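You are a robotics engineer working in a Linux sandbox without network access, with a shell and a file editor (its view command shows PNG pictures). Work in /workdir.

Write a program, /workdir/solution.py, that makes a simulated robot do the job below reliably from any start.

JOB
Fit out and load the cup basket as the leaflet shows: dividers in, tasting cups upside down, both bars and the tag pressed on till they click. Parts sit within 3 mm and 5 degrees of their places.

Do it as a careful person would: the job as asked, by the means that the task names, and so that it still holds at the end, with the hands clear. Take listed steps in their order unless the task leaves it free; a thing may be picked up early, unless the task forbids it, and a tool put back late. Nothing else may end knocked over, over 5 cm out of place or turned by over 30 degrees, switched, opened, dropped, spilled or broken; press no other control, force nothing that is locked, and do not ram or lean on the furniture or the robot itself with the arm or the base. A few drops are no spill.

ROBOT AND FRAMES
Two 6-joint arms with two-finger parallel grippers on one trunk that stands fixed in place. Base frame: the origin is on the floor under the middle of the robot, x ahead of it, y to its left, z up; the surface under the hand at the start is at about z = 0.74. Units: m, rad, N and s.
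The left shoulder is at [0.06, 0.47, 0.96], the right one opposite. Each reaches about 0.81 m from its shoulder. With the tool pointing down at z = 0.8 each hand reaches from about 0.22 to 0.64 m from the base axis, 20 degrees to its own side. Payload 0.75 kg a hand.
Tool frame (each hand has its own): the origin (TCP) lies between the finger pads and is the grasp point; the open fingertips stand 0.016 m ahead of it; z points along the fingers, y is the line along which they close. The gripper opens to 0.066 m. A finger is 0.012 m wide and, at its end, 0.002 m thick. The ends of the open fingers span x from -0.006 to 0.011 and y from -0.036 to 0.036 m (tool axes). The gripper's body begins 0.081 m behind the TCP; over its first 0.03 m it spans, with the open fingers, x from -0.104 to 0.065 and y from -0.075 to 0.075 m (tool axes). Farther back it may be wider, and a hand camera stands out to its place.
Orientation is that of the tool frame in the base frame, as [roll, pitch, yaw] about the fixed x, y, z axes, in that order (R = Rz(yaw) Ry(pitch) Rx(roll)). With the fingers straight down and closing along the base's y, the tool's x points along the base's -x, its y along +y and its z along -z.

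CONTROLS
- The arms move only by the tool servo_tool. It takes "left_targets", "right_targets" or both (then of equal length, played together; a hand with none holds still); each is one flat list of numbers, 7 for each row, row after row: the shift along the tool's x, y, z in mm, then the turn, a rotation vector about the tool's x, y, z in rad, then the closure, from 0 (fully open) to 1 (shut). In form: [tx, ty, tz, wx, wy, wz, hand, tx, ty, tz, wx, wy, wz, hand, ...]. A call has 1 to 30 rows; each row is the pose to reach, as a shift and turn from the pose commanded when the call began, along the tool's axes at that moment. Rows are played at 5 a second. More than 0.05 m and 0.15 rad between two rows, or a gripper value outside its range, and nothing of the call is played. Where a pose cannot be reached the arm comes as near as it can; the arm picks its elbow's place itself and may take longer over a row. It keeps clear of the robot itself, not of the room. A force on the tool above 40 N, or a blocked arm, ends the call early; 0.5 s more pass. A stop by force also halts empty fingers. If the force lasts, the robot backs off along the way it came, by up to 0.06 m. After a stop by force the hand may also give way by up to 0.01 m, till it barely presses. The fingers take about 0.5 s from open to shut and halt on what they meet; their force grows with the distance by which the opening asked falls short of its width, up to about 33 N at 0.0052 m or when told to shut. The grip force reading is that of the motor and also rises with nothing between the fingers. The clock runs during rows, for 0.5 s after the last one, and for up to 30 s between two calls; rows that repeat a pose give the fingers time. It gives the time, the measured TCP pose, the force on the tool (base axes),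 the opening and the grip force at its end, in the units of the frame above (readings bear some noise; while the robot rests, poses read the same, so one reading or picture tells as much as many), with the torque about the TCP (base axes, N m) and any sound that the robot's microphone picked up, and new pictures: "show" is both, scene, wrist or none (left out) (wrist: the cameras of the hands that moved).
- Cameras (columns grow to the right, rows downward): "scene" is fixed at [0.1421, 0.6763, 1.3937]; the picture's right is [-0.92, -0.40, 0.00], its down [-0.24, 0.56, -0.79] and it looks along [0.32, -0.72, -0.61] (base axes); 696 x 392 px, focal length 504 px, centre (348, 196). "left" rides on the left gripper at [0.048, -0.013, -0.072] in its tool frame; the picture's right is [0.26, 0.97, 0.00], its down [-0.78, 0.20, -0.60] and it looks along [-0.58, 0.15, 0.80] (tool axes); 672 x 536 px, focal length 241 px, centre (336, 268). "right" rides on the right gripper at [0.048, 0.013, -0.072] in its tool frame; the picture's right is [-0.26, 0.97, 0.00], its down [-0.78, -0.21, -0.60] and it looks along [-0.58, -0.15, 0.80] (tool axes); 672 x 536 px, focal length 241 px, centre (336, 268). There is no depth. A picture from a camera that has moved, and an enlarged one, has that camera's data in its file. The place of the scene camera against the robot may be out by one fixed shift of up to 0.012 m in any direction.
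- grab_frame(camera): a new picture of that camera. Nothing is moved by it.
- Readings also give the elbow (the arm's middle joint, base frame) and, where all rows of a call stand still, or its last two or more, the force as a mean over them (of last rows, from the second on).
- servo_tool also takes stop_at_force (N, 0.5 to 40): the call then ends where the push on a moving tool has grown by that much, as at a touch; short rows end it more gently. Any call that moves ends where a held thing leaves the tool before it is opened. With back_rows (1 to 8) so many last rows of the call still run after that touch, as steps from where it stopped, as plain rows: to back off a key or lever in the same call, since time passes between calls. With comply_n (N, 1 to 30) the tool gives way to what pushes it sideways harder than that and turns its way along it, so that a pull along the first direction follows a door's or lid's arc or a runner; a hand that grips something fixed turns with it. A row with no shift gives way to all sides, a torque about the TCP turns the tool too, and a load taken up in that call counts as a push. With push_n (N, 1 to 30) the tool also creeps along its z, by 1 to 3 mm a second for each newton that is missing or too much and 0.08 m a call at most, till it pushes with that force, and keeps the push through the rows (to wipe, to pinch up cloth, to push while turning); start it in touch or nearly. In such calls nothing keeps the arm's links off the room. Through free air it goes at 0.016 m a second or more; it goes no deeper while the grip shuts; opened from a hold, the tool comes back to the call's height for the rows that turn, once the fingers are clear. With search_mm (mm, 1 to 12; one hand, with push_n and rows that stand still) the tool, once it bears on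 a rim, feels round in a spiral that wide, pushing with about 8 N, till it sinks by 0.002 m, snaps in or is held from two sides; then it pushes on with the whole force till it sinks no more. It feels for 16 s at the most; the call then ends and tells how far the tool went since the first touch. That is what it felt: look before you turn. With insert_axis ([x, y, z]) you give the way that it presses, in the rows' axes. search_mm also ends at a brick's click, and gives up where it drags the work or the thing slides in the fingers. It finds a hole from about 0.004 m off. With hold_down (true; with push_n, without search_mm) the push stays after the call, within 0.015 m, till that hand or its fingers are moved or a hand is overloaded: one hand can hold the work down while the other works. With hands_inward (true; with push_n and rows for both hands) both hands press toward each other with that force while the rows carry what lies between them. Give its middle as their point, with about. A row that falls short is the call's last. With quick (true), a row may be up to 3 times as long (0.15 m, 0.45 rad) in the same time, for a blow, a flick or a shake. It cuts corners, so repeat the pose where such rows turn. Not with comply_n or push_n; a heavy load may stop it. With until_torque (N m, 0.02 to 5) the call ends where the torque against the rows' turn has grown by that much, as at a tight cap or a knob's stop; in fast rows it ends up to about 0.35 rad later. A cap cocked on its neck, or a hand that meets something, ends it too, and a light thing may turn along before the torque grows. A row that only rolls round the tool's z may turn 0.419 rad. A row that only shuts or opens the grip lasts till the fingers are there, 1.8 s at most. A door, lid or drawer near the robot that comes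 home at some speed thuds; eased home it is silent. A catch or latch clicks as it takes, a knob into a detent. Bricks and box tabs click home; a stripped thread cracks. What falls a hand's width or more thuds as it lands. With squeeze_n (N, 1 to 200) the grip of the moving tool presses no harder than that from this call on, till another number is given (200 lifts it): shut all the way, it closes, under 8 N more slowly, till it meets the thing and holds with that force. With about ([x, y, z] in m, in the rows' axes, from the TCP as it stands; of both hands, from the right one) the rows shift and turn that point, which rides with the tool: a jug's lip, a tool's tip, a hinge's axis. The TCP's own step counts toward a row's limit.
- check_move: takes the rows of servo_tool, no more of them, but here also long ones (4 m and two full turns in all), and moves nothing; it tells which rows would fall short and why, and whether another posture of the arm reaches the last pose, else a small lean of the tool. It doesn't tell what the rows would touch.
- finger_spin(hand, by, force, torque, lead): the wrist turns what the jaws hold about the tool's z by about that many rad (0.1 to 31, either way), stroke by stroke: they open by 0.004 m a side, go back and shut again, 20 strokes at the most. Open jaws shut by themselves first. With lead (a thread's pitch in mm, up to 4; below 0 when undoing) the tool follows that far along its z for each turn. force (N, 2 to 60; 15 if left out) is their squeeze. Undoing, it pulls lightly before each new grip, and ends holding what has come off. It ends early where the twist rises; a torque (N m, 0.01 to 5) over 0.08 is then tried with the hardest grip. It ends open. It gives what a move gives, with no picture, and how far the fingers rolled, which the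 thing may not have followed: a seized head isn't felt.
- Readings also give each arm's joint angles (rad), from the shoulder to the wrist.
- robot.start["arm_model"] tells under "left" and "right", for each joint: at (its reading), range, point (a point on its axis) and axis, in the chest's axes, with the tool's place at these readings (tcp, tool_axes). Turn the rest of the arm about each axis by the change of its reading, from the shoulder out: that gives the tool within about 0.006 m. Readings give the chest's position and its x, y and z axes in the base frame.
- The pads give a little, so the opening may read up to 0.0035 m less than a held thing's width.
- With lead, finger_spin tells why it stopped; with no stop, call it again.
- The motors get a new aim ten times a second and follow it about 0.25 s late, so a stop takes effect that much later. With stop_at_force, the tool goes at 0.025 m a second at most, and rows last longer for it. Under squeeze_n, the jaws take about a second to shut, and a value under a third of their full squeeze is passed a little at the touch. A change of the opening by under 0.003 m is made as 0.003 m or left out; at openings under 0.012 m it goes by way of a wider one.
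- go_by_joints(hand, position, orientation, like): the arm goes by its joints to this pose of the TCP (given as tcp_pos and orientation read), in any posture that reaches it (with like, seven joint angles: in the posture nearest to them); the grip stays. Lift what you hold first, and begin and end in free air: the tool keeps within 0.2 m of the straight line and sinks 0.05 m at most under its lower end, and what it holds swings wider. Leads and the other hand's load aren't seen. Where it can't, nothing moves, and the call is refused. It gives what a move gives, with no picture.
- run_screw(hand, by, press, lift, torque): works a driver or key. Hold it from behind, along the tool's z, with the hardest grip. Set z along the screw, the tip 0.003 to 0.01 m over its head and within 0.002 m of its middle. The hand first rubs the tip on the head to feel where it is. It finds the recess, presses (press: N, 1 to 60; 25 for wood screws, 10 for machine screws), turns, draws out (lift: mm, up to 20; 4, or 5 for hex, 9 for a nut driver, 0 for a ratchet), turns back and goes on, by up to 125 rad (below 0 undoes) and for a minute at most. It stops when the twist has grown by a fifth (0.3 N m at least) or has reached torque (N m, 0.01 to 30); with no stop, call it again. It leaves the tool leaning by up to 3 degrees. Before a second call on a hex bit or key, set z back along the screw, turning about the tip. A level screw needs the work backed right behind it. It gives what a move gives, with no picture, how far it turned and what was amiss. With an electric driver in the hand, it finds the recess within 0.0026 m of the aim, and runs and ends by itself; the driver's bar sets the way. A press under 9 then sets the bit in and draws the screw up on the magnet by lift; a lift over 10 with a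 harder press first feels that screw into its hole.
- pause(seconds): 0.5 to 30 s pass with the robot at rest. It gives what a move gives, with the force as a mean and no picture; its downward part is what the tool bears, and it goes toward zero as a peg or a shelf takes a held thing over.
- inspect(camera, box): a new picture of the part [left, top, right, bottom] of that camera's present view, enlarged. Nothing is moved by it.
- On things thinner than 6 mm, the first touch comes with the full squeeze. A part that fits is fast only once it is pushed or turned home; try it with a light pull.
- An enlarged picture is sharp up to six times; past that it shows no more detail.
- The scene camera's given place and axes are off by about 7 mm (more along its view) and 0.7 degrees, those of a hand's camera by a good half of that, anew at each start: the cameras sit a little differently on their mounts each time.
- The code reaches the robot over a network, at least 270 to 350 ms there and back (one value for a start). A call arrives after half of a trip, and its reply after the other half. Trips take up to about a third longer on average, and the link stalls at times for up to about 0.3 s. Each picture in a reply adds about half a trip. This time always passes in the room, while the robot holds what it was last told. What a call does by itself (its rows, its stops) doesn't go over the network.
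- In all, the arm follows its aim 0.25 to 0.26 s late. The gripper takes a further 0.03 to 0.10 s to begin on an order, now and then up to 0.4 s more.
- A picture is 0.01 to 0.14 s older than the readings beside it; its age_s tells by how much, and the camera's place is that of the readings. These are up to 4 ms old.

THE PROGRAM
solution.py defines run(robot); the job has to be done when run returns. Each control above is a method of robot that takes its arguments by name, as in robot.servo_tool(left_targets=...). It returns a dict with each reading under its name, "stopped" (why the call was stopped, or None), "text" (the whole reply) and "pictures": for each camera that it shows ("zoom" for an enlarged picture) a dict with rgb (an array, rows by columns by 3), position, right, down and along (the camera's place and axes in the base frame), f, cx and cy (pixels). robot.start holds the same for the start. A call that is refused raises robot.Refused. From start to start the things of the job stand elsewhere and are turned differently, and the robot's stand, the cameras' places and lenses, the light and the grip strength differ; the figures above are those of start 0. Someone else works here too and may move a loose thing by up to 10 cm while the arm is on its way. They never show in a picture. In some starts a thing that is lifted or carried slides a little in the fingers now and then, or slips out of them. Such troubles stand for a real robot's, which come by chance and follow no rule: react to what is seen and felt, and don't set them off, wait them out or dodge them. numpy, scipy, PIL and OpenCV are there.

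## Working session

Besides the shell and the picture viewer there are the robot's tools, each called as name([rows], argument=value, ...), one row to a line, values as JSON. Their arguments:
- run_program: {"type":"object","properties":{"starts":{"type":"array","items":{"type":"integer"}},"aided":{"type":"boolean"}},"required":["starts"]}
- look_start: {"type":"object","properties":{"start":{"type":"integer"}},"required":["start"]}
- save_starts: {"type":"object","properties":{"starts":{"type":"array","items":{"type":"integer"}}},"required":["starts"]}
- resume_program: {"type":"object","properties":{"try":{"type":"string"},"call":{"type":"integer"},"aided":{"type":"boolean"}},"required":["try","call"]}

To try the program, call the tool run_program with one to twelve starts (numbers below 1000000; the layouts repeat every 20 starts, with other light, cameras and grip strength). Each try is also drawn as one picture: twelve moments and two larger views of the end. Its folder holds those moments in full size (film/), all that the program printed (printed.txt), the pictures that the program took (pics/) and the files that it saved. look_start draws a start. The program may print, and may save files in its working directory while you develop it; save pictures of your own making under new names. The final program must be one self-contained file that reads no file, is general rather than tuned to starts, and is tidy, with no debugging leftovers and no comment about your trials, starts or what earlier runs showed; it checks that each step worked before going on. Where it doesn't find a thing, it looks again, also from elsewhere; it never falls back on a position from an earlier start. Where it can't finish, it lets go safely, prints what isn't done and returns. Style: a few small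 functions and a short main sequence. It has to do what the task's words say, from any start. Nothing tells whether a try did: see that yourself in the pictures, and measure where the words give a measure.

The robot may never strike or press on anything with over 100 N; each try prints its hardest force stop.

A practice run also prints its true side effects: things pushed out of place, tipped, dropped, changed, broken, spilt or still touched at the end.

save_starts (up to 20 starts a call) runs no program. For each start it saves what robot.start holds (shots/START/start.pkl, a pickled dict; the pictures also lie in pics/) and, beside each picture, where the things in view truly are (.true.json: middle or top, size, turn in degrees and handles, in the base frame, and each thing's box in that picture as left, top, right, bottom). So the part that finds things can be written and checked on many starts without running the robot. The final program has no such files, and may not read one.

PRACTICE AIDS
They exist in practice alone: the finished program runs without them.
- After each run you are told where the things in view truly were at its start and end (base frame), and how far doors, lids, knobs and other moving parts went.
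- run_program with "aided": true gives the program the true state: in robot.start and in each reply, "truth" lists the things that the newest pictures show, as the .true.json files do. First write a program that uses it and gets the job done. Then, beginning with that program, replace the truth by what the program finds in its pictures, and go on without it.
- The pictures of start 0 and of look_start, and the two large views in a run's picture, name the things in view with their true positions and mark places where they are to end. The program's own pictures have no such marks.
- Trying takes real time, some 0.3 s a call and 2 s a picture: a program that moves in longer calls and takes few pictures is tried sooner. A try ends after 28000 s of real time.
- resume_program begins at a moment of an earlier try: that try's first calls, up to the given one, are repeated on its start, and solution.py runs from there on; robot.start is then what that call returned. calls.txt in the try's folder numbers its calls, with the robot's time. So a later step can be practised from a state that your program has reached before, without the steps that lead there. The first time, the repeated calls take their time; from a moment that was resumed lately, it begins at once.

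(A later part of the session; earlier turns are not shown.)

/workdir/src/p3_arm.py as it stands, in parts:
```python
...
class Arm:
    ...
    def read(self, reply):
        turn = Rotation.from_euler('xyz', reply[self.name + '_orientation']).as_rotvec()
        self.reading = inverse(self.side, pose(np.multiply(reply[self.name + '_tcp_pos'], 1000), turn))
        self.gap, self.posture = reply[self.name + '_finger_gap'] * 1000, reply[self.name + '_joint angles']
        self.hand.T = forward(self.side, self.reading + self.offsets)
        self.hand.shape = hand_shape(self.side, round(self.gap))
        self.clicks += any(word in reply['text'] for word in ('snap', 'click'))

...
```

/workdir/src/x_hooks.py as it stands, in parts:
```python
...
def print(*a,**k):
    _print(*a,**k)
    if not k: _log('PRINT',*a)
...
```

```bash
cd /workdir; cat dev/tr.sh dev/v.py dev/re2.py; cat dev/core.py; dev/tr.sh 027_start44 280 440 170
```

```text
#!/bin/sh
# tr.sh run from to
awk -v a=$2 -v b=$3 '{n=substr($1,2)+0; if(n>=a&&n<=b) print}' /workdir/runs/$1/trace.txt | sed -E 's/ +/ /g; s/\[ /[/g; s/-0\. /0 /g; s/\.0? / /g' | cut -c1-${4:-135}
import cv2,numpy as np,sys,glob
ims=[cv2.imread(glob.glob(f'/workdir/runs/{sys.argv[1]}/v{int(n):03d}_*.jpg')[0]) for n in sys.argv[3:]]
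k=float(sys.argv[2]); ims=[cv2.resize(i,None,fx=k,fy=k,interpolation=cv2.INTER_AREA) for i in ims]
cv2.imwrite('/workdir/tmp/a.png',np.vstack(ims) if ims[0].shape[1]>ims[0].shape[0]*2 else np.hstack(ims))
from core import *
ims=[]
for n in sys.argv[2:]:
    views,a,k=undump(f'/workdir/runs/{sys.argv[1]}/v{int(n):03d}_refind.pkl')
    p,sc=a; T0=p.T; t=time.time(); SUP.clear()
    r=refind(views,*a)
    print(n,r,[np.round(s*100).astype(int).ravel().tolist() for s in SUP],twist(inv(T0)@p.T)*D,round(time.time()-t,1))
    ims+=[ov2(v,[p],sc) for v in views]
show(ims[:4])
import sys; sys.path.insert(0,'/workdir/dev')
import os
for f in('p0_head','p1_shapes','p2_vision','p3_arm','p4_bench','p5_job'):
    if os.path.exists(f'/workdir/src/{f}.py'): exec(compile(open(f'/workdir/src/{f}.py').read(),f'/workdir/src/{f}.py','exec'))
import util
from util import load,pickle,glob
import time
np.set_printoptions(suppress=True,linewidth=220,precision=2)
def overlay(v,things,scene=(),col=(255,0,0)):
    im=(255*((v.image**2-.01).clip(0,1))**.8).astype(np.uint8)
    for t in things:
        i,o=visible_edges(v,t,scene)
        for u,w in np.floor(v.pixels(carry(v.relative(t),t.shape.points[i]))+.5).astype(int): im[w,u]=col
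    return im
def small(im,k=.66): return cv2.resize(im,None,fx=k,fy=k,interpolation=cv2.INTER_AREA)
def show(ims,cols=2,path='/workdir/tmp/a.png'): util.sheet(ims,cols,path)
def survey_views(L):
    d=glob.glob(f'/workdir/runs/01[56]_start{20+L}')[0]
    B,V,LOG=pickle.load(open(d+'/survey.pkl','rb'))
    fs=[f for f in sorted(glob.glob(d+'/pics/*.png')) if '/000_' not in f][-6:]; out=[]
    for f,r in zip(fs,V):
        v=View(load(f),Thing(None,r['T']),r['cast']); v.clear=np.unpackbits(r['clear'])[:v.clear.size].reshape(v.clear.shape); out.append(v)
    return out,B

def picfile(d,n):
    return sorted(glob.glob(f'{d}/pics/{n:03d}_*.png'))
def undump(path):
    d=os.path.dirname(path)
    class U(pickle.Unpickler):
        def find_class(s,m,n):
            if n=='Namespace': return lambda: Thing(None,None)
            return super().find_class(m,n)
        def persistent_load(s,p):
            if p[0]=='S': return globals()[p[1]] if isinstance(p[1],str) else hand_shape(*p[1])
            _,src,cam,cast,clear=p
            v=View(load(picof(d,src)),cam,cast); v.clear=np.unpackbits(clear)[:v.clear.size].reshape(v.clear.shape); v.src=src; return v
    return U(open(path,'rb')).load()

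def picof(d,call):
    calls=[l.split() for l in open(d+'/calls.txt')]
    n=[int(c[0]) for c in calls if c[3] in('grab_frame','inspect')].index(call)
    return [f for f in sorted(glob.glob(d+'/pics/*.png'),key=lambda f:int(os.path.basename(f).split('_')[0])) if '/000_' not in f][n]
def ov2(v,things,scene):
    im=(255*((v.image**2-.01).clip(0,1))**.8).astype(np.uint8)
    for t,c in zip(things[::-1],((255,0,0),(255,255,0),(0,255,0))):
        i,o=visible_edges(v,t,scene); p=np.floor(v.pixels(carry(v.relative(t),t.shape.points[i]))+.5).astype(int); im[p[:,1],p[:,0]]=c
    return im
D=np.array([1,1,1,57.3,57.3,57.3])
SUP=[]; _fit=fit
def fit(*a,**k): SUP.append(_fit(*a,**k)); return SUP[-1]
def unck(path):
    class U(pickle.Unpickler):
        def find_class(s,m,n): return (lambda:Thing(None,None)) if n=='Namespace' else super().find_class(m,n)
        def persistent_load(s,p): return None if p[0]=='R' else np.zeros(p[1],np.uint8) if p[0]=='Z' else globals()[p[1]] if isinstance(p[1],str) else hand_shape(*p[1])
    b,arms=U(open(path,'rb')).load(); B=Bench.__new__(Bench); B.__dict__.update(b); B.arms=[Arm.__new__(Arm) for _ in arms]
    for a,x in zip(B.arms,arms): a.__dict__.update(x)
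    return B
[282] align True 56 [72 84 93 84] [0 0.3 0.1 0.2 0.1 0 ] [0 0.1 0.3 0.4 0.1 0 ]
[282] miss [-0.8 0.3 0.9 -0.6 -0.6 -0.2] FREE CUP clicks 0
[282] STEP 9
[285] refind True 100 [100 100] [0.2 5.2 -0.7 0 0 0 ]
[287] refind True 52 [62 75] [-19.2 8.3 0.6 0 0 0 ]
[289] refind True 68 [68 81] [0.7 4.4 -1.6 0 0 0 ]
[291] take bar [570.4 -261.1] right tilt 22 g -38 w 18 gap 16.9
[295] align True 55 [70 81 59 95] [-0.9 -1.4 -0.8 -0.1 0.3 0.1] [1.1 43.3 1.7 1.2 -0.8 0.1]
[295] miss [-0.6 44.8 25.1 1 -0.9 0.5] held BAR clicks 0
[301] align True 91 [74 78 89 95] [1 0.5 -0.1 0 0.1 0 ] [-0.4 5 3.1 0.5 -0.4 -0.3]
[301] miss [-1.5 4.9 7.8 0.8 -0.6 -0.1] held BAR clicks 0
[304] align True 80 [73 75 86 97] [0.7 -0.3 0.2 0 0 -0.1] [0.2 0 0.2 0 -0.4 -0.1]
[304] miss [-0.6 5.2 23.6 0.9 -1.2 0.2] held BAR clicks 0
[308] align True 88 [74 77 88 91] [-0.3 0.1 -0.3 -0.1 0 0.1] [-0.1 0 -0.3 0.1 0.4 0 ]
[308] miss [0.1 -0.5 2.4 -0.1 0.2 0.1] held BAR clicks 0
[312] align True 90 [74 78 86 93] [0.1 0 -0.3 -0.1 0 0 ] [0.2 0 1.1 0.7 -0.5 -0.1]
[312] miss [0.1 -0.3 1.3 0.6 -0.6 0.1] held BAR clicks 0
[316] align True 83 [75 78 86 95] [0 0.2 -0.2 0 -0.1 0 ] [0.4 0.3 1.2 0.9 -0.8 -0.2]
[316] miss [0.4 -0.2 0.9 0.7 -1 0.2] held BAR clicks 0
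[319] align True 86 [74 78 91 97] [0.2 0 0.2 0 0 -0.1] [0 -0.2 0.1 -0.1 -0.2 -0.1]
[319] miss [0.6 -0.6 22.5 0.3 -1.5 0.3] held BAR clicks 0
[324] align True 80 [74 74 86 94] [-0.1 -0.4 0 -0.1 0 0.1] [0 0.1 -0.1 0 0.4 0 ]
[324] miss [0.8 -0.7 4.3 -0.1 0.1 0 ] held BAR clicks 0
[328] align True 86 [74 78 83 95] [0.2 -0.2 -0.3 -0.1 -0.1 -0.1] [0.4 0.4 1.3 0.9 -0.6 -0.2]
[328] miss [0.1 -0.2 0.9 0.7 -1 0.1] held BAR clicks 0
[332] align True 84 [76 78 84 95] [0 0.1 -0.1 0 -0.1 0 ] [0.3 0 1.3 0.8 -0.5 -0.2]
[332] miss [0.2 -0.2 1.2 0.7 -0.8 0.1] held BAR clicks 0
[335] align True 85 [73 80 82 96] [0.6 0.8 0.5 0.1 -0.1 0 ] [0.2 -0.3 -0.1 -0.1 -0.2 -0.1]
[335] miss [0.9 -1.6 20.5 0.1 -1.1 0.1] held BAR clicks 0
[339] align True 84 [75 80 84 95] [-1 -0.6 -0.1 0 0 0 ] [-0.1 -0.1 -0.3 0.1 0.4 0 ]
[339] miss [1.1 0 4.5 0.1 0 0 ] held BAR clicks 0
[343] align True 82 [75 77 82 97] [0.2 0 -0.3 -0.1 -0.1 0 ] [0.2 0.7 1.5 0.7 -0.7 -0.1]
[343] miss [0.1 0.1 1.5 0.6 -1 0.2] held BAR clicks 0
[345] stop: None heard: snap [-2.5, 0.3, -0.9]
[347] align True 89 [75 78 89 97] [-0.1 -0.3 -0.1 -0.1 -0.1 0.1] [0.4 -0.1 0.6 0.2 -0.8 -0.2]
[347] miss [0.3 0.1 -0.4 0.1 -1.2 0 ] held BAR clicks 1
[351] align True 81 [72 76 84 98] [-1.3 -0.3 -0.6 -0.1 0.2 0.1] [0 -0.7 0.3 0.3 -0.2 0.1]
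[351] miss [0.2 -0.5 -0.3 0.3 -1.5 0.1] FREE BAR clicks 1
[351] STEP 10
[354] refind True 100 [100 100] [-0.3 1.5 0.1 0 0 0.3]
[356] refind True 100 [100 100] [-0.1 1.6 0.4 0 0 0 ]
[359] take bar [498.3 333.9] left tilt 10 g 1 w 18 gap 16.9
[363] STEP 10
[365] refind True 100 [100 100] [0 -4.5 -1.5 0 0 0.2]
[367] refind True 100 [100 100] [0.2 3.1 -0.1 0 0 0.1]
[370] take bar [494.4 332.6] left tilt 27 g -39 w 18 gap 16.9
[375] align True 69 [77 85 64 97] [-0.5 2.8 -0.2 0.3 0.2 -0.2] [-1.6 -2.1 0.6 0.2 6.4 -0.5]
[375] miss [-1 0.9 19.8 0 -6 -0.2] held BAR clicks 0
[383] align True 66 [76 83 64 96] [0.2 -1.3 0.7 -0.1 0.5 -0.2] [-0.7 -2.6 -0.4 -0.5 2.5 0.1]
[383] miss [-7.4 9.5 8.5 0.4 -3.4 0.7] held BAR clicks 0
[386] align True 51 [76 83 56 96] [0 0.2 1 0.2 0.3 0.2] [-0.4 0.6 -0.1 0 1.7 0 ]
[386] miss [-7.6 11.7 21.4 0.5 -5.2 0.6] held BAR clicks 0
[394] align True 67 [75 83 69 96] [0.9 -0.7 0.8 -0.2 0.3 0 ] [0 -0.3 0.5 0.1 0.1 0 ]
[394] miss [-21.4 13.1 1.9 0.5 -0.3 0.1] held BAR clicks 0
[398] align True 63 [75 80 71 97] [0 -0.1 0.6 -0.1 0.3 0 ] [-0.1 0.3 0.4 0.3 0.6 0.1]
[398] miss [-22.5 11.8 -1.6 -0.1 -0.4 0.1] held BAR clicks 0
[402] align True 76 [77 81 76 98] [0.1 0 0.8 -0.1 0.2 0 ] [-0.2 0.1 1.8 0.2 -0.4 0 ]
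[402] miss [-23.8 14 -1.7 0 0.2 -0.2] held BAR clicks 0
[405] align True 80 [75 83 76 97] [0.1 0 0.3 0 0.2 0 ] [-0.4 -0.2 -0.1 0 1.5 0 ]
[405] miss [-25.1 16.2 23.3 0.2 -1.4 -0.4] held BAR clicks 0
[413] align True 69 [73 81 67 94] [0.1 0.2 0.3 -0.2 0.2 -0.1] [0.1 0 0 -0.1 -0.5 0 ]
[413] miss [-26 16.6 -1.4 0.4 0.3 0.4] held BAR clicks 0
[417] align True 65 [74 81 73 98] [-0.1 -0.2 0.5 -0.1 0.2 0.1] [0 0.1 0 -0.1 -0.2 0 ]
[417] miss [-23 15 -1.4 0.1 -0.4 0.3] held BAR clicks 0
[421] align True 75 [75 83 71 98] [-0.2 0 0.6 0 0.3 0.1] [0.1 0.2 0.6 0 0.1 -0.1]
[421] miss [-24.2 14.4 -1.4 -0.1 -0.2 0.1] held BAR clicks 0
[424] align True 76 [75 79 73 98] [0.1 0.1 0.5 -0.1 0.2 -0.1] [-0.3 -0.3 -0.1 0 1.2 0 ]
[424] miss [-24.2 16.2 25.7 0.1 -1.8 0.1] held BAR clicks 0
[432] align True 67 [72 83 69 98] [0.3 -0.5 0 -0.3 0.2 -0.1] [0 0.4 0 0 0 0 ]
[432] miss [-27.6 16.9 -0.7 0.6 0.3 0 ] held BAR clicks 0
[436] align True 75 [73 81 73 96] [-0.3 0.5 0.4 -0.1 0.2 0.2] [0.1 -0.2 0.2 -0.1 -0.7 -0.1]
[436] miss [-24.2 16.7 -1.3 0.2 0.2 -0.2] held BAR clicks 0
[438] stop: stopped in row 8 (left hand): the force on the tool passed its limit a [1.3, 0.1, 1.1]
[440] PRINT Trouble: stopped in row 8 (left hand): the force on the tool passed its limit at 40 N (the readings are from after the stop); the commanded pose is now the me
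```

```bash
cd /workdir; dev/tr.sh 027_start45 300 470 170; ls runs/027_start45 | head -20; ls runs/027_start45/film
```

```text
[300] refind True 82 [82 82] [0.2 0.1 -1 0 0 0 ]
[303] take cup [544.2 96.1] left tilt 16 g -0 w 50 gap 49.3
[307] align True 93 [73 84 94 97] [0 0.3 -0.4 0.3 0.1 0 ] [-0.3 -0.3 0.1 -1.1 0 0 ]
[307] miss [0.8 1.5 52.7 0.9 0.6 0 ] held CUP clicks 0
[315] align True 88 [74 82 89 93] [-0.1 -0.2 -0.4 0.2 0.1 0.1] [0 0 0 0 -0.2 0 ]
[315] miss [-1.9 1.8 32.9 0.2 0.3 0.2] held CUP clicks 0
[323] align True 78 [73 83 78 82] [-0.3 0 -0.2 0.2 0.1 -0.1] [-0.4 0.1 0.3 -0.1 0.9 0 ]
[323] miss [2.1 -0.9 0.2 0.2 -0.9 0.1] held CUP clicks 0
[330] align True 78 [72 82 77 89] [0.5 -0.6 0.1 0 0 0 ] [0 0 0.2 0.3 -0.1 0 ]
[330] miss [1.3 -0.1 0.2 -0.3 -0.4 0.2] held CUP clicks 0
[334] align True 39 [68 82 88 64] [-0.1 1 -0.1 0.3 0 0 ] [0.1 -0.6 0.6 0.3 0.3 0 ]
[334] miss [0.9 0.3 0.9 -0.4 -0.8 0.2] FREE CUP clicks 0
[334] STEP 9
[337] refind True 58 [86 64] [-0.2 2.6 -2.2 0 0 -0.2]
[339] refind False 0 [0 2] [-1.3 0 0 0 0 1.3]
[339] take bar [477.2 -236.7] right tilt 22 g -38 w 18 gap 35.6
[339] PRINT Trouble: the bar is no longer where it was
[353] survey B [510.3 22.8 741.7] edge 239 RACK[309 16] BAR[470 285] BAR[448 -300] TAG[357 334]
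[353] STEP 9
[355] refind True 83 [90 83] [-0.4 -3.5 -2.6 0 0 0 ]
[357] refind True 62 [84 72] [-2 -14.1 -4.7 0 0 -0.1]
[359] refind True 91 [91 99] [0.8 4 0.9 0 0 0 ]
[365] take bar [462 -301.1] right tilt 16 g -36 w 18 gap 16.9
[369] align True 75 [64 76 91 96] [-1.8 -0.9 -0.7 -0.3 0.2 0 ] [0 -13.5 4.5 -0.1 -2.7 0.3]
[369] miss [0.6 -13 32.6 0 -2.7 0.3] held BAR clicks 0
[373] align True 91 [72 76 91 95] [1.1 0.4 0.1 -0.2 0 -0.1] [0.6 -0.1 0 -0.1 -2.5 -0.7]
[373] miss [0 1 3.7 -0.1 -2.5 -0.3] held BAR clicks 0
[375] stop: None heard: snap [-0.3, 1.9, 2.1]
[377] align True 79 [72 76 84 94] [-2.1 -1.8 0.2 -0.2 0 0.5] [0.5 0.1 -0.7 0 -1.5 -0.1]
[377] miss [0.2 1.3 -0.3 0.2 -2.7 0 ] held BAR clicks 1
[381] align True 70 [69 77 82 95] [-1.1 -0.7 -0.1 -0.2 0 -0.2] [-0.2 0 0.7 0 0.3 0 ]
[381] miss [0 1.5 0.6 0.1 -2.3 0 ] FREE BAR clicks 1
[381] STEP 10
[384] refind True 100 [100 100] [1.3 1.9 -0.1 0 0 0 ]
[386] refind True 100 [100 100] [-0.1 2.9 -0.5 0 0 -0.1]
[389] take bar [475.2 283.5] left tilt 22 g -38 w 18 gap 16.9
[393] align True 57 [75 83 85 98] [-1 -1.8 -1.8 -0.1 0.3 -0.7] [-2.3 -4.2 1.7 -0.2 8.2 0.4]
[393] miss [2.6 8.2 25 0.8 -8.3 1 ] held BAR clicks 0
[401] align True 68 [75 84 76 98] [2.6 -0.7 -0.8 -0.2 0.2 0.2] [0.2 -1.3 -1.6 -4.1 1.4 -0.8]
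[401] miss [-14.4 11.7 5.6 3.8 -2.2 -0.8] held BAR clicks 0
[404] align True 64 [73 78 74 99] [-0.3 2.4 -0.3 -0.1 0 0 ] [-0.2 -2.6 -0.5 -0.1 0.2 0 ]
[404] miss [-16.6 15.3 21.3 4.4 -1.6 -0.5] held BAR clicks 0
[407] align True 68 [75 80 74 98] [-0.7 0.6 0.9 0.3 0.2 0.3] [-0.3 0.6 0.5 0.1 1.9 -0.1]
[407] miss [-17.3 16.9 37.3 3.9 -4.4 -1.2] held BAR clicks 0
[415] align True 78 [75 84 80 97] [-0.5 -0.6 0.3 -0.1 0.3 -0.1] [0.4 -1.4 -2 -3.6 -0.1 -0.7]
[415] miss [-17.1 13.5 5.6 4 -0.2 -0.7] held BAR clicks 0
[418] align True 70 [74 82 64 99] [0.2 0.6 1.1 0.3 0.4 0 ] [-0.6 0.4 -0.3 0.2 2.5 -0.1]
[418] miss [-18.4 15.2 27.4 3.7 -3.1 -0.9] held BAR clicks 0
[426] align True 66 [76 84 71 97] [0 -0.2 0.8 -0.1 0.3 -0.2] [-0.5 -1.1 -0.4 -0.8 2.1 0 ]
[426] miss [-13 11.6 9.7 0.9 -2.7 0.3] held BAR clicks 0
[429] align True 61 [75 84 61 98] [0.4 0 0.2 -0.1 0.3 0 ] [-0.7 -0.4 -0.8 -0.4 2.1 0.1]
[429] miss [-14.1 13.7 20.4 1.5 -4.8 0.5] held BAR clicks 0
[437] align True 60 [75 83 65 97] [-0.1 0 0.3 0.1 0.4 0 ] [-0.2 0.3 0.6 0.1 1.4 -0.1]
[437] miss [-23.2 14.4 2.3 -0.2 -1.9 -0.2] held BAR clicks 0
[441] align True 58 [72 76 60 94] [-1.1 1.2 1.2 0.5 0.4 0.4] [0.8 -0.4 0.2 0.5 -3 0 ]
[441] miss [-28.6 21.3 -8.2 0.2 2.9 -0.6] held BAR clicks 0
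[445] align True 51 [71 75 64 91] [0.9 -0.7 0.4 0.2 0.1 -0.1] [2.9 -0.2 -4 -9.3 -4.9 -2.7]
[445] miss [-24.2 14.7 -5 9.6 4.8 -2.7] held BAR clicks 0
[448] align True 73 [69 71 73 99] [0.4 -0.5 1.7 0.2 0.1 0 ] [-0.9 -0.2 -0.1 -0.1 3.2 0.2]
[448] miss [-25.8 17.8 39 9.9 1.5 -2.5] held BAR clicks 0
[456] align True 75 [74 81 76 99] [-0.8 2.2 2.1 0.1 0.2 -0.1] [-1.5 -2.3 0 0.5 6.2 0.2]
[456] miss [3.3 0.5 3.7 -0.3 -6.5 0.3] held BAR clicks 0
[460] align True 60 [74 79 60 92] [-0.3 1.9 0.4 0.1 0.2 0 ] [-0.8 -3.3 -1.4 -1.9 2.7 -0.2]
[460] miss [-10.1 5.1 7.4 1.2 -3.9 0.1] held BAR clicks 0
[463] align True 45 [67 77 59 99] [-0.2 1.4 1.6 0.1 0.4 0.1] [-0.7 -1.3 0.6 0.5 3.5 -0.1]
[463] miss [-6.8 5.1 28.8 1 -8.1 -0.2] held BAR clicks 0
[469] PRINT Trouble: the bar jams
calls.txt
ck037.pkl
ck063.pkl
ck088.pkl
ck117.pkl
ck143.pkl
ck174.pkl
ck201.pkl
ck240.pkl
ck265.pkl
ck295.pkl
ck334.pkl
ck353.pkl
ck381.pkl
ck485.pkl
film
film.png
log.txt
pics
printed.txt
00_0s.png
01_44s.png
02_70s.png
03_142s.png
04_205s.png
05_260s.png
06_364s.png
07_456s.png
08_638s.png
09_896s.png
10_993s.png
11_1165s.png
```

```bash
cd /workdir; python dev/v.py 027_start44 1 375 347
```

```text
(no output)
```

View /workdir/tmp/a.png

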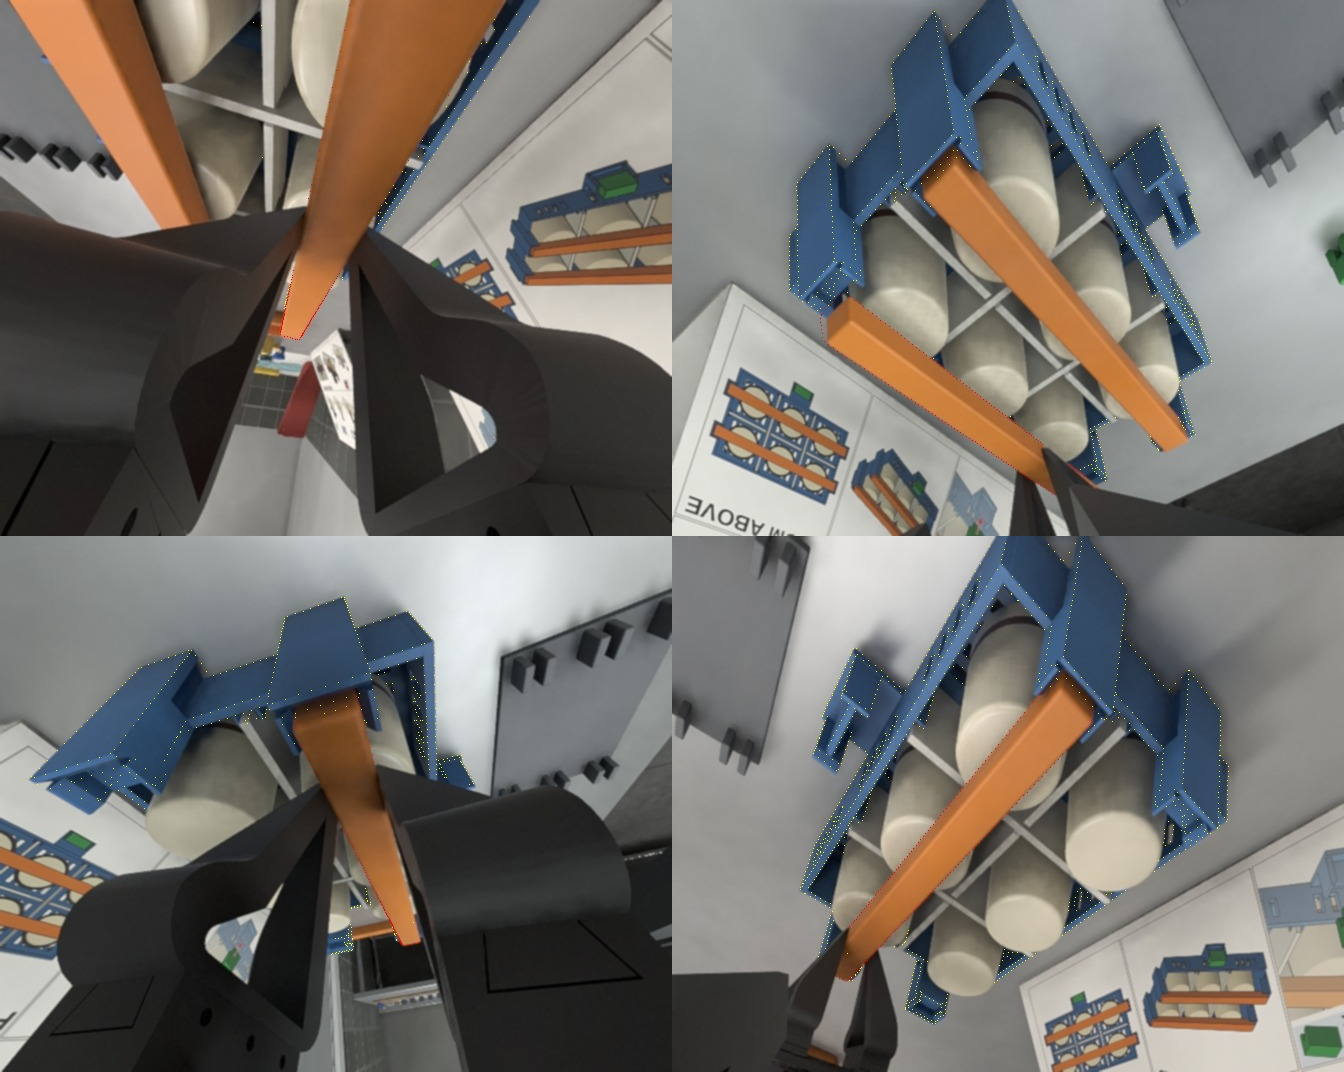

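```bash
cd /workdir; grep -n -E "PRINT|stop:|STEP|take" runs/027_start40/trace.txt | cut -c1-170 | head -60; cat runs/027_start40/texts.txt | cut -c1-400 | head -40
```

```text
4:[46] take long divider [365.1  60.2] left tilt 10 g 1 w 4 gap 2.7
7:[55] take basket [569.2  24.8] left tilt 10 g 59 w 4 gap 3.8
9:[71] STEP 0
12:[80] take long divider [356.3  60.1] left tilt 22 g -2 w 4 gap 2.7
25:[109] STEP 1
28:[116] take short divider [389.7  63.8] left tilt 10 g -19 w 4 gap 2.7
37:[135] STEP 2
40:[142] take short divider [321.8  54.4] left tilt 22 g -22 w 4 gap 2.7
57:[175] STEP 3
60:[183] take cup [ 582.3 -145.8] right tilt 22 g -2 w 50 gap 49.0
69:[205] STEP 4
72:[212] take cup [ 407.8 -192.2] right tilt 27 g -3 w 50 gap 49.0
87:[253] STEP 5
90:[260] take cup [ 501.6 -148.8] right tilt 27 g -3 w 50 gap 48.3
91:[261] stop: stopped in row 7 (right hand): the held thing left the tool; the comma  [1.2, 0.9, 0.8]
92:[262] stop: None heard: thud [-0.6, 0.3, -2.4]
93:[263] PRINT Trouble: stopped in row 7 (right hand): the held thing left the tool; the commanded pose is now the measured one
95:[279] STEP 5
97:[281] take cup [555.3 -48.9] right tilt 32 g -4 w 50 gap 65.7
98:[281] PRINT Trouble: the cup is no longer where it was
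100:[295] STEP 5
103:[302] take cup [614.1 218.6] left tilt 16 g -0 w 50 gap 48.6
112:[324] STEP 6
115:[331] take cup [538.6 221.8] left tilt 27 g -3 w 50 gap 48.3
128:[369] STEP 7
131:[376] take cup [431.  212.3] left tilt 10 g 1 w 50 gap 49.4
140:[399] STEP 8
142:[402] take cup [435.3 213.6] left tilt 16 g -0 w 50 gap 66.1
143:[402] PRINT Trouble: the cup is no longer where it was
145:[416] PRINT cpu 456
--- 261
time: 620.2
left_tcp_pos: [0.2978, 0.3751, 1.0301]
left_orientation: [-3.112, 0.087, 2.801]
left_ft_force: [-0.4, 0.3, 0.4]
left_wrist_torque: [0.01, 0.02, 0.06]
left_finger_gap: 0.0118
left_gripper_force: 0.0
left_joint angles: [0.358, -0.393, 0.0, 2.066, 0.028, 1.382, 0.01]
left_elbow: [0.0039, 0.491, 1.2598]
right_tcp_pos: [0.4963, -0.1432, 0.9077]
right_orientation: [3.128, 0.438, -2.545]
right_ft_force: [1.2, 0.9, 0.8]
right_wrist_torque: [-0.08, 0.05, 0.03]
right_finger_gap: 0.0072
right_gripper_force: 0.0
right_joint angles: [0.646, 0.449, 0.0, 1.518, -0.01, 0.737, 0.049]
right_elbow: [0.2068, -0.3599, 1.2049]
right joints allow a turn about the tool's z of: [2.967, -2.967]
chest position: [0.0, -0.0001, 0.9599]
chest axes: [[1.0, 0.0, 0.0], [0.0, 1.0, 0.0], [0.0, 0.0, 1.0]]
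stopped in row 7 (right hand): the held thing left the tool; the commanded pose is now the measured one
--- 262
time: 622.2
left_tcp_pos: [0.2978, 0.3752, 1.0301]
left_orientation: [-3.112, 0.087, 2.801]
left_ft_force: [0.6, 0.3, 0.4]
left_wrist_torque: [0.0, 0.02, 0.07]
left_finger_gap: 0.0118
left_gripper_force: 0.0
left_joint angles: [0.356, -0.393, 0.0, 2.066, 0.028, 1.382, 0.01]
left_elbow: [0.0039, 0.491, 1.2598]
right_tcp_pos: [0.4935, -0.1451, 0.9673]
right_orientation: [3.124, 0.414, -2.548]
right_ft_force: [-0.6, 0.3, -2.4]
right_wrist_torque: [0.03, -0.04, -0.02]
right_finger_gap: 0.0
right_gripper_force: 25.8
right_joint angles: [0.644, 0.387, 0.0, 1.401, -0.003, 0.941, 0.049]
right_elbow: [0.195, -0.3688, 1.2151]
```

```bash
cd /workdir; ls runs/027_start40 | grep -v -E "^v[0-9]|^ck"; cat runs/027_start40/printed.txt | tail -5; sed -n 255,264p runs/027_start40/calls.txt | cut -c1-200; grep -E "^(25[5-9]|26[0-4]) " runs/027_start40/log.txt | cut -c1-200; dev/tr.sh 027_start40 253 300 200; ls runs/027_start40/film
```

```text
calls.txt
film
film.png
log.txt
pics
printed.txt
rec.pkl
solution.py
texts.txt
trace.txt
Trouble: stopped in row 7 (right hand): the held thing left the tool; the commanded pose is now the measured one
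Trouble: the cup is no longer where it was
Trouble: the cup is no longer where it was
cpu 456
255 607.4 s servo_tool
256 607.8 s inspect
257 610.6 s servo_tool
258 611.0 s inspect
259 614.3 s servo_tool
260 617.0 s servo_tool
261 620.2 s servo_tool
262 622.2 s servo_tool
263 623.3 s go_by_joints
264 625.3 s servo_tool
255 servo_tool right [] rows 13 tcp [ 494.8 -161.8  879.9] F [-0.8, -0.6, -0.3] gap 0.0661 0.0 stopped None 
257 servo_tool right [] rows 9 tcp [ 495.5 -160.3  825.7] F [-0.3, -0.7, -0.4] gap 0.0661 0.0 stopped None 
259 servo_tool right [('stop_at_force', 18)] rows 7 tcp [ 497.1 -159.6  801.5] F [0.2, 1.4, -0.5] gap 0.0661 0.1 stopped None 
260 servo_tool right [('squeeze_n', 18)] rows 5 tcp [ 497.1 -159.5  801.8] F [1.3, 1.5, -0.5] gap 0.0483 15.2 stopped None 
261 servo_tool right [] rows 18 tcp [ 496.3 -143.2  907.7] F [1.2, 0.9, 0.8] gap 0.0072 0.0 stopped stopped in row 7 (right hand): the held thing left the tool; the commanded pose is now the measured 
262 servo_tool right [] rows 6 tcp [ 493.5 -145.1  967.3] F [-0.6, 0.3, -2.4] gap 0.0 25.8 stopped None heard: thud
263 go_by_joints right [('hand', 'right'), ('position', [0.4955401450385003, -0.143567179360899, 0.9823039091626664]), ('like', [0.644, 0.387, 0.0, 1.401, -0.003, 0.941, 0.049]), ('orientation', [3.12
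264 servo_tool right [] rows 5 tcp [ 493.  -145.3  967.7] F [-1.1, -0.8, -0.9] gap 0.0099 0.0 stopped None 
[253] align True 54 [73 83 81 78] [0.4 0.8 0.1 0 0 -0.2] [-0.2 0.3 0 1.4 0.1 0 ]
[253] miss [-0.2 0.7 0.5 1.1 -0.4 -0.3] FREE CUP clicks 0
[253] STEP 5
[256] refind True 91 [91 100] [-0.9 0.1 -1.2 0 0 0 ]
[258] refind True 86 [86 93] [1.1 0.7 -0.3 0 0 0 ]
[260] take cup [501.6 -148.8] right tilt 27 g -3 w 50 gap 48.3
[261] stop: stopped in row 7 (right hand): the held thing left the tool; the comma [1.2, 0.9, 0.8]
[262] stop: None heard: thud [-0.6, 0.3, -2.4]
[263] PRINT Trouble: stopped in row 7 (right hand): the held thing left the tool; the commanded pose is now the measured one
[279] survey B [519 47.3 741.1] edge 298 RACK[355 60] CUP[432 213] CUP[539 224] CUP[615 221] CUP[570 -67] BAR[501 293] BAR[481 -313] TAG[556 340]
[279] STEP 5
[281] refind False 17 [27 67] [-16.7 16.3 1.8 0 0 0 ]
[281] take cup [555.3 -48.9] right tilt 32 g -4 w 50 gap 65.7
[281] PRINT Trouble: the cup is no longer where it was
[295] survey B [518.5 47.2 741.1] edge 298 RACK[355 59] CUP[431 212] CUP[539 223] CUP[615 220] CUP[431 212] BAR[501 294] BAR[480 -314] TAG[556 341]
[295] STEP 5
[298] refind True 88 [88 100] [-0.6 -1.2 1.4 0 0 0 ]
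[300] refind True 85 [85 100] [0 -0.3 -0.2 0 0 0 ]
00_0s.png
01_29s.png
02_70s.png
03_101s.png
04_159s.png
05_202s.png
06_325s.png
07_411s.png
08_512s.png
09_637s.png
10_917s.png
11_1049s.png
```

View /workdir/runs/027_start40/film.png

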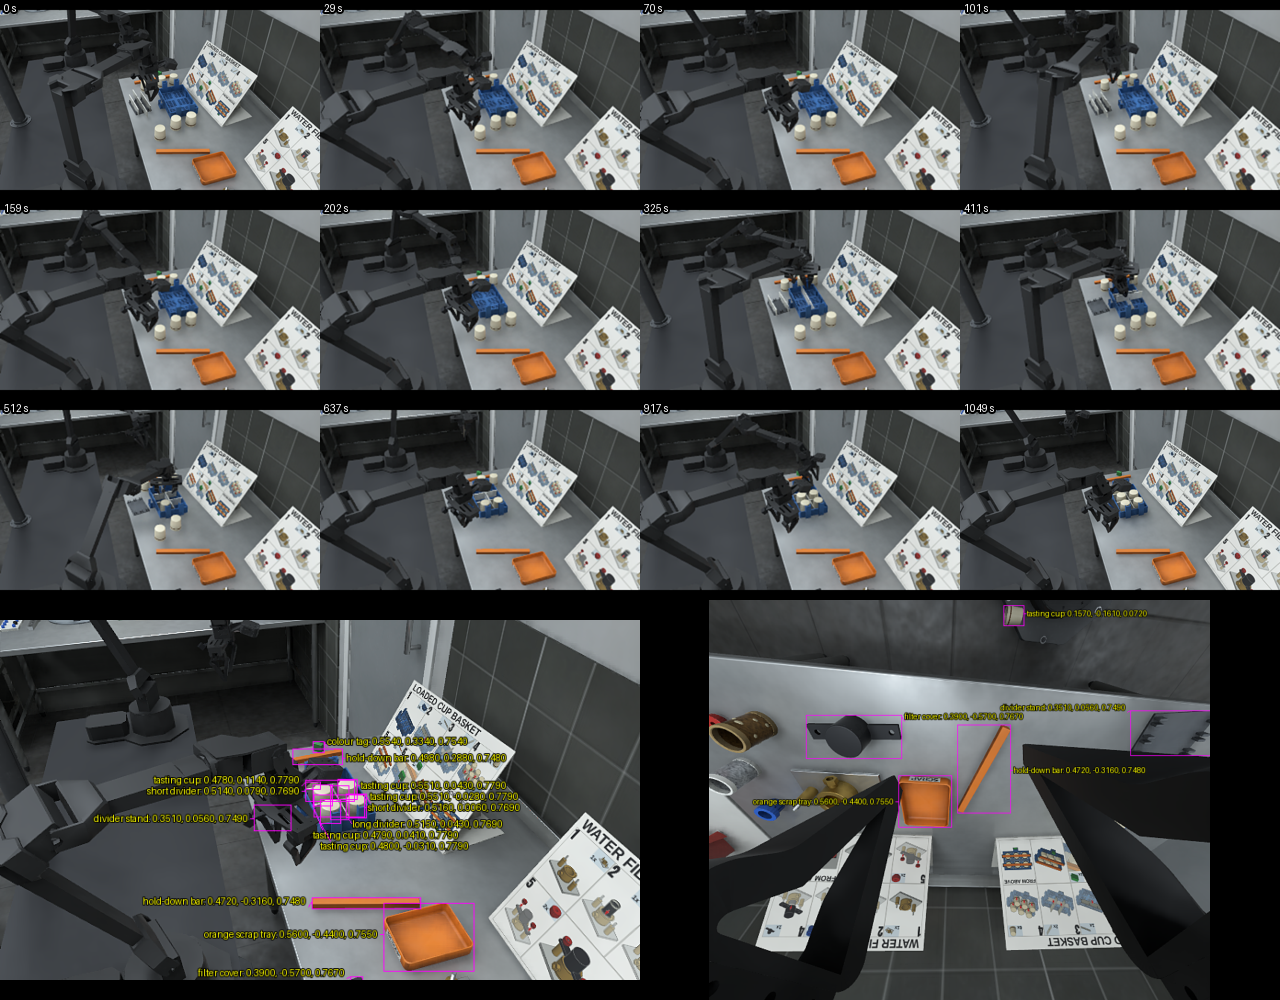

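```bash
cd /workdir; grep -n -E "STEP|PRINT" runs/027_start41/trace.txt | head -5; dev/tr.sh 027_start41 128 175 150; cat dev/re1.py
```

```text
9:[69] STEP 0
21:[95] STEP 1
33:[119] STEP 2
58:[172] PRINT Trouble: the part is not seen at the basket
60:[188] STEP 2
[130] align True 92 [77 90 94 93] [-0.3 0.3 -1 -0.1 0.1 0 ] [-0.1 -0.6 -0.2 0.1 -0.5 0.2]
[130] miss [-1.2 1.3 54.4 -0.1 0 0.5] held SHORT clicks 0
[138] align True 90 [78 89 95 91] [-0.2 -0.2 -0.3 0 0.1 0.1] [0 -0.1 0.1 -0.2 0.1 0 ]
[138] miss [-1.4 0.8 34 0.2 0.5 0 ] held SHORT clicks 0
[141] align True 47 [84 88 63 84] [0 -0.2 -0.5 0 0 0 ] [1 -6.9 1.3 3.4 0.3 -2 ]
[141] miss [-7.2 -1.4 2 0.2 -3.3 -1.9] held SHORT clicks 0
[144] align True 44 [39 32 42 86] [1.5 2 0.3 -0.5 -0.4 -0.5] [-0.5 -2 0 -1.5 0.1 1.4]
[144] miss [-7.3 -5.5 0.8 0.7 1.9 1.5] held SHORT clicks 0
[147] align True 55 [34 41 65 95] [0.1 0 0 0.3 0.5 0.3] [-0.6 9.9 -3.2 -0.5 -0.7 0.4]
[147] miss [1.1 -4.8 50.9 -1 1.8 1.5] held SHORT clicks 0
[154] align True 78 [33 43 81 85] [0.4 0.2 -0.2 0.1 0.7 0.3] [-0.2 0.2 0.2 0.4 -0.1 0.2]
[154] miss [-0.2 1.1 35.3 0.2 -0.6 0 ] held SHORT clicks 0
[157] align True 64 [41 54 74 85] [0.3 0.6 -0.2 -0.3 0.3 0.7] [1.1 -2.2 2.5 -4.1 1 -0.5]
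[157] miss [0.5 -6.5 15 0.4 3.4 -1.3] held SHORT clicks 0
[160] align True 62 [49 31 60 97] [-0.6 1.2 0.1 -0.3 -0.2 -0.5] [-0.3 -0.3 -1.7 -0.8 -0.4 -0.3]
[160] miss [0.1 -5.9 0.8 -1.1 0.9 0 ] held SHORT clicks 0
[163] align True 92 [44 50 93 92] [-0.6 0.4 0.1 -0.1 0.1 0.4] [-0.7 -1 -1.5 -1.1 -0.5 0.9]
[163] miss [-0.8 -5.2 55 -1.8 1.7 0.8] held SHORT clicks 0
[169] align True 77 [45 47 87 76] [-0.3 0.1 -0.2 -0.1 0.2 -0.1] [-0.2 -0.2 -0.6 -0.4 -0.1 0.2]
[169] miss [-1.1 0.1 34.5 -0.3 0.4 0.3] held SHORT clicks 0
[172] align False 78 [44 19 77 96] [-0.7 0.7 0 -0.2 -0.3 -1.4] [0.6 -1.1 -0.1 -2.3 -0.1 -0.5]
[172] PRINT Trouble: the part is not seen at the basket
from core import *
ims=[]
for n in sys.argv[2:]:
    views,a,k=undump(f'/workdir/runs/{sys.argv[1]}/v{int(n):03d}_align.pkl')
    b,p,sc=a; T0=[b.T,p.T,views[1].camera.T]; t=time.time(); SUP.clear()
    r=align(views,*a)
    print(n,r,np.round(SUP[-1]*100).astype(int).ravel(),len(SUP),*[twist(inv(A)@x.T)*D for A,x in zip(T0,(b,p,views[1].camera))],round(time.time()-t,1))
    print('   rel',twist(inv(b.T)@p.world())*D)
    ims+=[ov2(v,[b,p],sc) for v in views]
show(ims[:4])
```

```bash
cd /workdir; python dev/v.py 027_start41 1 141 144
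```

```text
(no output)
```

View /workdir/tmp/a.png

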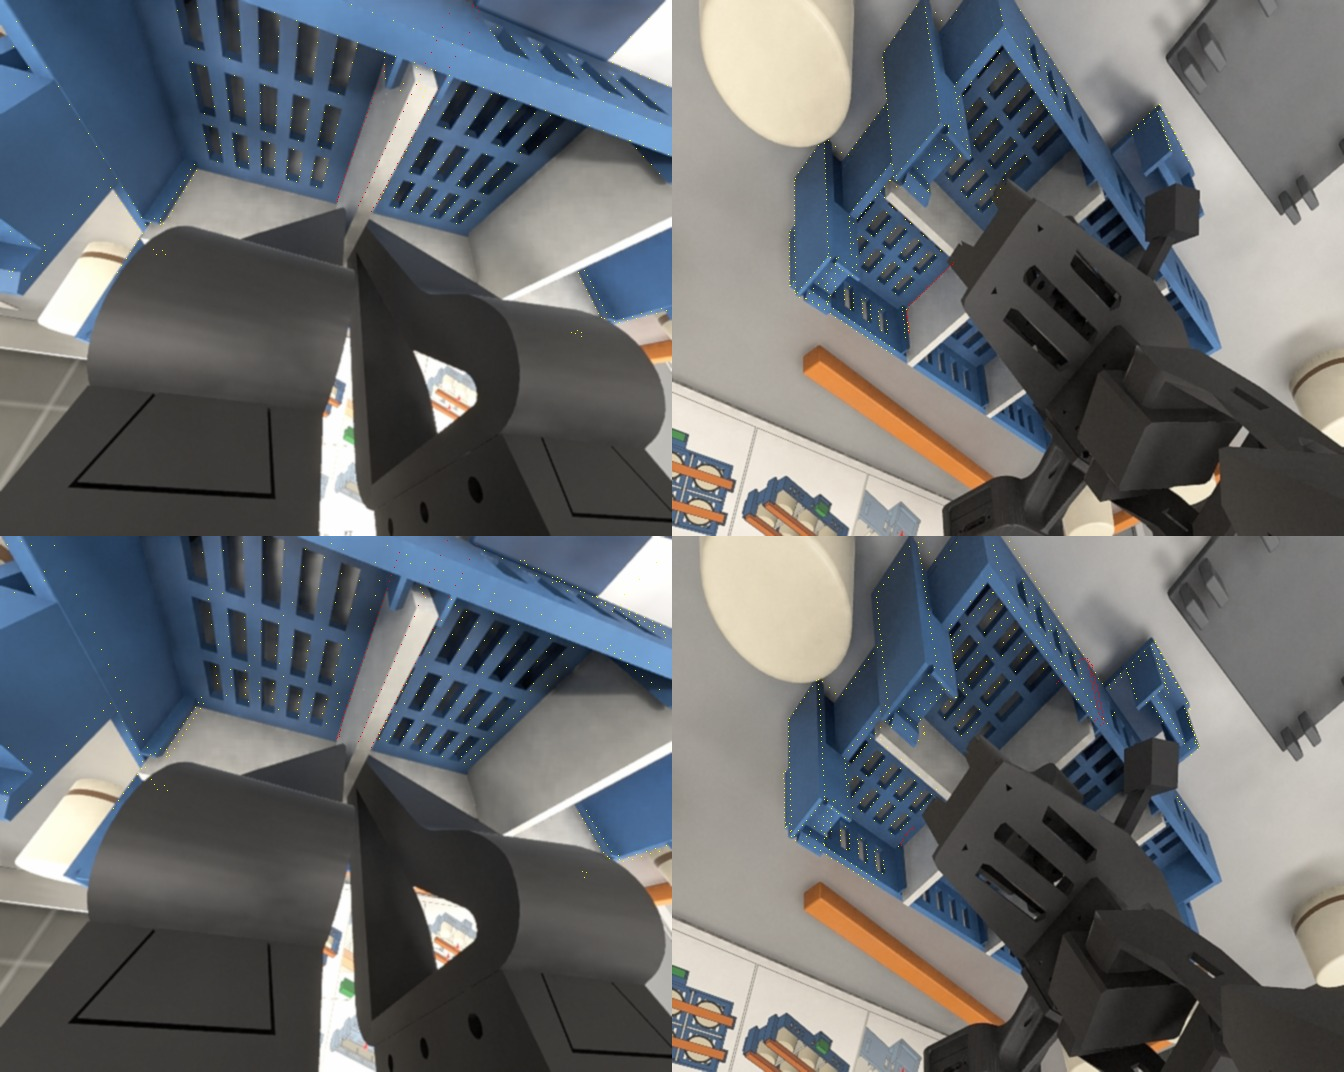

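```bash
cd /workdir; cat > dev/st.py <<'E'
import sys,re,glob,numpy as np
np.set_printoptions(suppress=True,linewidth=200,precision=1)
for d in sorted(glob.glob(f'/workdir/runs/{sys.argv[1]}*')):
    print(d[14:]); L=open(d+'/trace.txt').read().split('\n'); cur=None; out=[]
    for l in L:
        if ' take ' in l: cur=[re.sub(r'\[[^\]]*\] ','',l)[5:].replace('divider','').replace('tilt ','t').replace('gap ',''),[],l.split()[0]]; out.append(cur)
        if ' align ' in l and cur:
            v=np.array(re.findall(r'\[([^\]]*)\]',l)[-1].split(),float); cur[1].append(v)
    for t,vs,n in out:
        if vs: print('  ',n,t,'|',len(vs),'|',vs[0], ('later '+str(np.abs(vs[1:]).max(0))) if len(vs)>1 and (np.abs(vs[1:])>[2,2.5,2.5,2,2,2]).any() else '')
E
python dev/st.py 027
```

```text
027_start40
   [80] long  left t22 g -2 w 4 2.7 | 6 | [ 0.4 -2.4  0.3 -1.2 -0.2  0. ] 
   [116] short  left t10 g -19 w 4 2.7 | 4 | [ 0.6 -0.5 -0.1 -0.3 -0.7  0.2] 
   [142] short  left t22 g -22 w 4 2.7 | 8 | [ 0.6 -0.6  0.3 -0.2 -0.6  0.1] later [0.6 3.4 3.8 4.3 1.  0.3]
   [183] cup right t22 g -2 w 50 49.0 | 4 | [-0.4  0.8 -1.3 -0.  -0.2 -0. ] 
   [212] cup right t27 g -3 w 50 49.0 | 7 | [-0.3 -1.8 -1.  -0.3 -0.3 -0. ] 
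   [302] cup left t16 g -0 w 50 48.6 | 4 | [ 0.5 -3.  -0.7  0.1  0.1  0. ] 
   [331] cup left t27 g -3 w 50 48.3 | 6 | [ 0.5 -2.8  0.2 -0.   0.   0. ] 
   [376] cup left t10 g 1 w 50 49.4 | 4 | [ 0.5 -1.9 -0.5  0.1 -0.2 -0. ] 
027_start41
   [76] long  left t16 g -0 w 4 3.0 | 4 | [-0.1 -1.2  1.8  0.2  0.2  0.1] 
   [102] short  left t10 g -19 w 4 3.0 | 4 | [ 0.   0.2 -0.7  0.4 -0.5  0.1] 
   [126] short  left t22 g -22 w 4 3.0 | 11 | [-0.1 -0.6 -0.2  0.1 -0.5  0.2] later [1.1 9.9 3.2 4.1 1.  2. ]
027_start42
   [76] long  left t22 g -2 w 4 2.8 | 4 | [ 0.2 -0.6  1.4  0.1  0.1  0.1] 
   [100] short  left t10 g -19 w 4 2.8 | 5 | [ 0.3  1.   0.8  0.1 -0.5  0.3] 
   [129] short  left t22 g -22 w 4 2.8 | 4 | [ 0.3  0.2  0.6 -0.1 -0.5  0.3] later [ 0.3  4.3  2.4 10.9  1.3  4.6]
027_start43
   [44] long  left t10 g 1 w 4 3.2 | 4 | [-0.   0.1  5.  -0.   0.1  0.3] 
   [67] short  left t10 g -19 w 4 3.2 | 4 | [ 0.7 -0.7  3.  -0.2 -1.2 -0.4] 
   [89] short  left t10 g -19 w 4 2.9 | 15 | [ 0.1 -2.7 -0.4 -4.7 -0.4  0.3] later [0.7 3.8 6.7 2.6 1.5 1. ]
027_start44
   [44] long  left t22 g -2 w 4 2.9 | 6 | [-0.1  2.4  0.2  0.4 -0.1  0.1] later [0.1 2.3 0.5 4.1 0.2 0.3]
   [77] short  left t16 g -20 w 4 2.9 | 4 | [ 0.1  1.1 -3.3 -0.1 -0.6  0.1] 
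   [99] short  right t22 g -22 w 4 2.9 | 4 | [-0.1  0.9 -1.  -0.4  0.7  0. ] 
   [122] cup right t27 g -3 w 50 49.7 | 4 | [ 0.2  0.7  2.2  1.1 -0.3 -0. ] 
   [150] cup right t22 g -2 w 50 48.8 | 4 | [-0.1  1.1  0.2  0.3  0.3  0. ] 
   [178] cup right t22 g -2 w 50 49.5 | 4 | [ 0.2 -0.2  0.6  0.3 -0.1 -0. ] 
   [204] cup left t27 g -3 w 50 48.1 | 4 | [-0.2 -0.4  0.9 -0.   0.2  0. ] 
   [230] cup left t10 g 1 w 50 49.3 | 4 | [-0.1  0.5  1.1  0.8 -0.2 -0. ] 
   [260] cup left t16 g -0 w 50 49.3 | 4 | [-0.2  0.2  0.8  0.4 -0.  -0. ] 
   [291] bar right t22 g -38 w 18 16.9 | 15 | [ 1.1 43.3  1.7  1.2 -0.8  0.1] later [0.4 5.  3.1 0.9 0.8 0.3]
   [370] bar left t27 g -39 w 18 16.9 | 13 | [-1.6 -2.1  0.6  0.2  6.4 -0.5] later [0.7 2.6 1.8 0.5 2.5 0.1]
027_start45
   [44] long  left t22 g -2 w 4 3.2 | 4 | [-0.2 -1.5  5.8 -0.  -0.1 -0.5] 
   [70] short  left t16 g -20 w 4 2.9 | 4 | [ 0.4  0.9  3.6  0.1 -1.  -0.5] 
   [96] short  right t22 g -22 w 4 2.9 | 5 | [-0.1 -0.4 -0.4 -0.7  0.3 -0.1] 
   [124] cup right t10 g 1 w 50 48.6 | 4 | [ 0.1  2.3  1.4  1.1 -0.1  0. ] 
   [150] cup right t16 g -0 w 50 49.3 | 4 | [ 0.   0.3  1.2  1.  -0.1 -0. ] 
   [181] cup right t22 g -2 w 50 49.7 | 4 | [ 0.  -0.2  1.5  0.1 -0.   0. ] 
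   [208] cup left t27 g -3 w 50 48.2 | 5 | [-0.3 -0.7  0.7  0.2  0.2  0. ] 
   [247] cup left t10 g 1 w 50 49.0 | 4 | [-0.4 -0.5 -0.3  0.6 -0.2  0. ] 
   [273] cup left t16 g -0 w 50 49.0 | 4 | [-0.5 -1.  -0.5  0.4  0.2  0. ] 
   [303] cup left t16 g -0 w 50 49.3 | 5 | [-0.3 -0.3  0.1 -1.1 -0.   0. ] 
   [365] bar right t16 g -36 w 18 16.9 | 4 | [ -0.  -13.5   4.5  -0.1  -2.7   0.3] later [0.6 0.1 0.7 0.1 2.5 0.7]
   [389] bar left t22 g -38 w 18 16.9 | 15 | [-2.3 -4.2  1.7 -0.2  8.2  0.4] later [2.9 3.3 4.  9.3 6.2 2.7]
```

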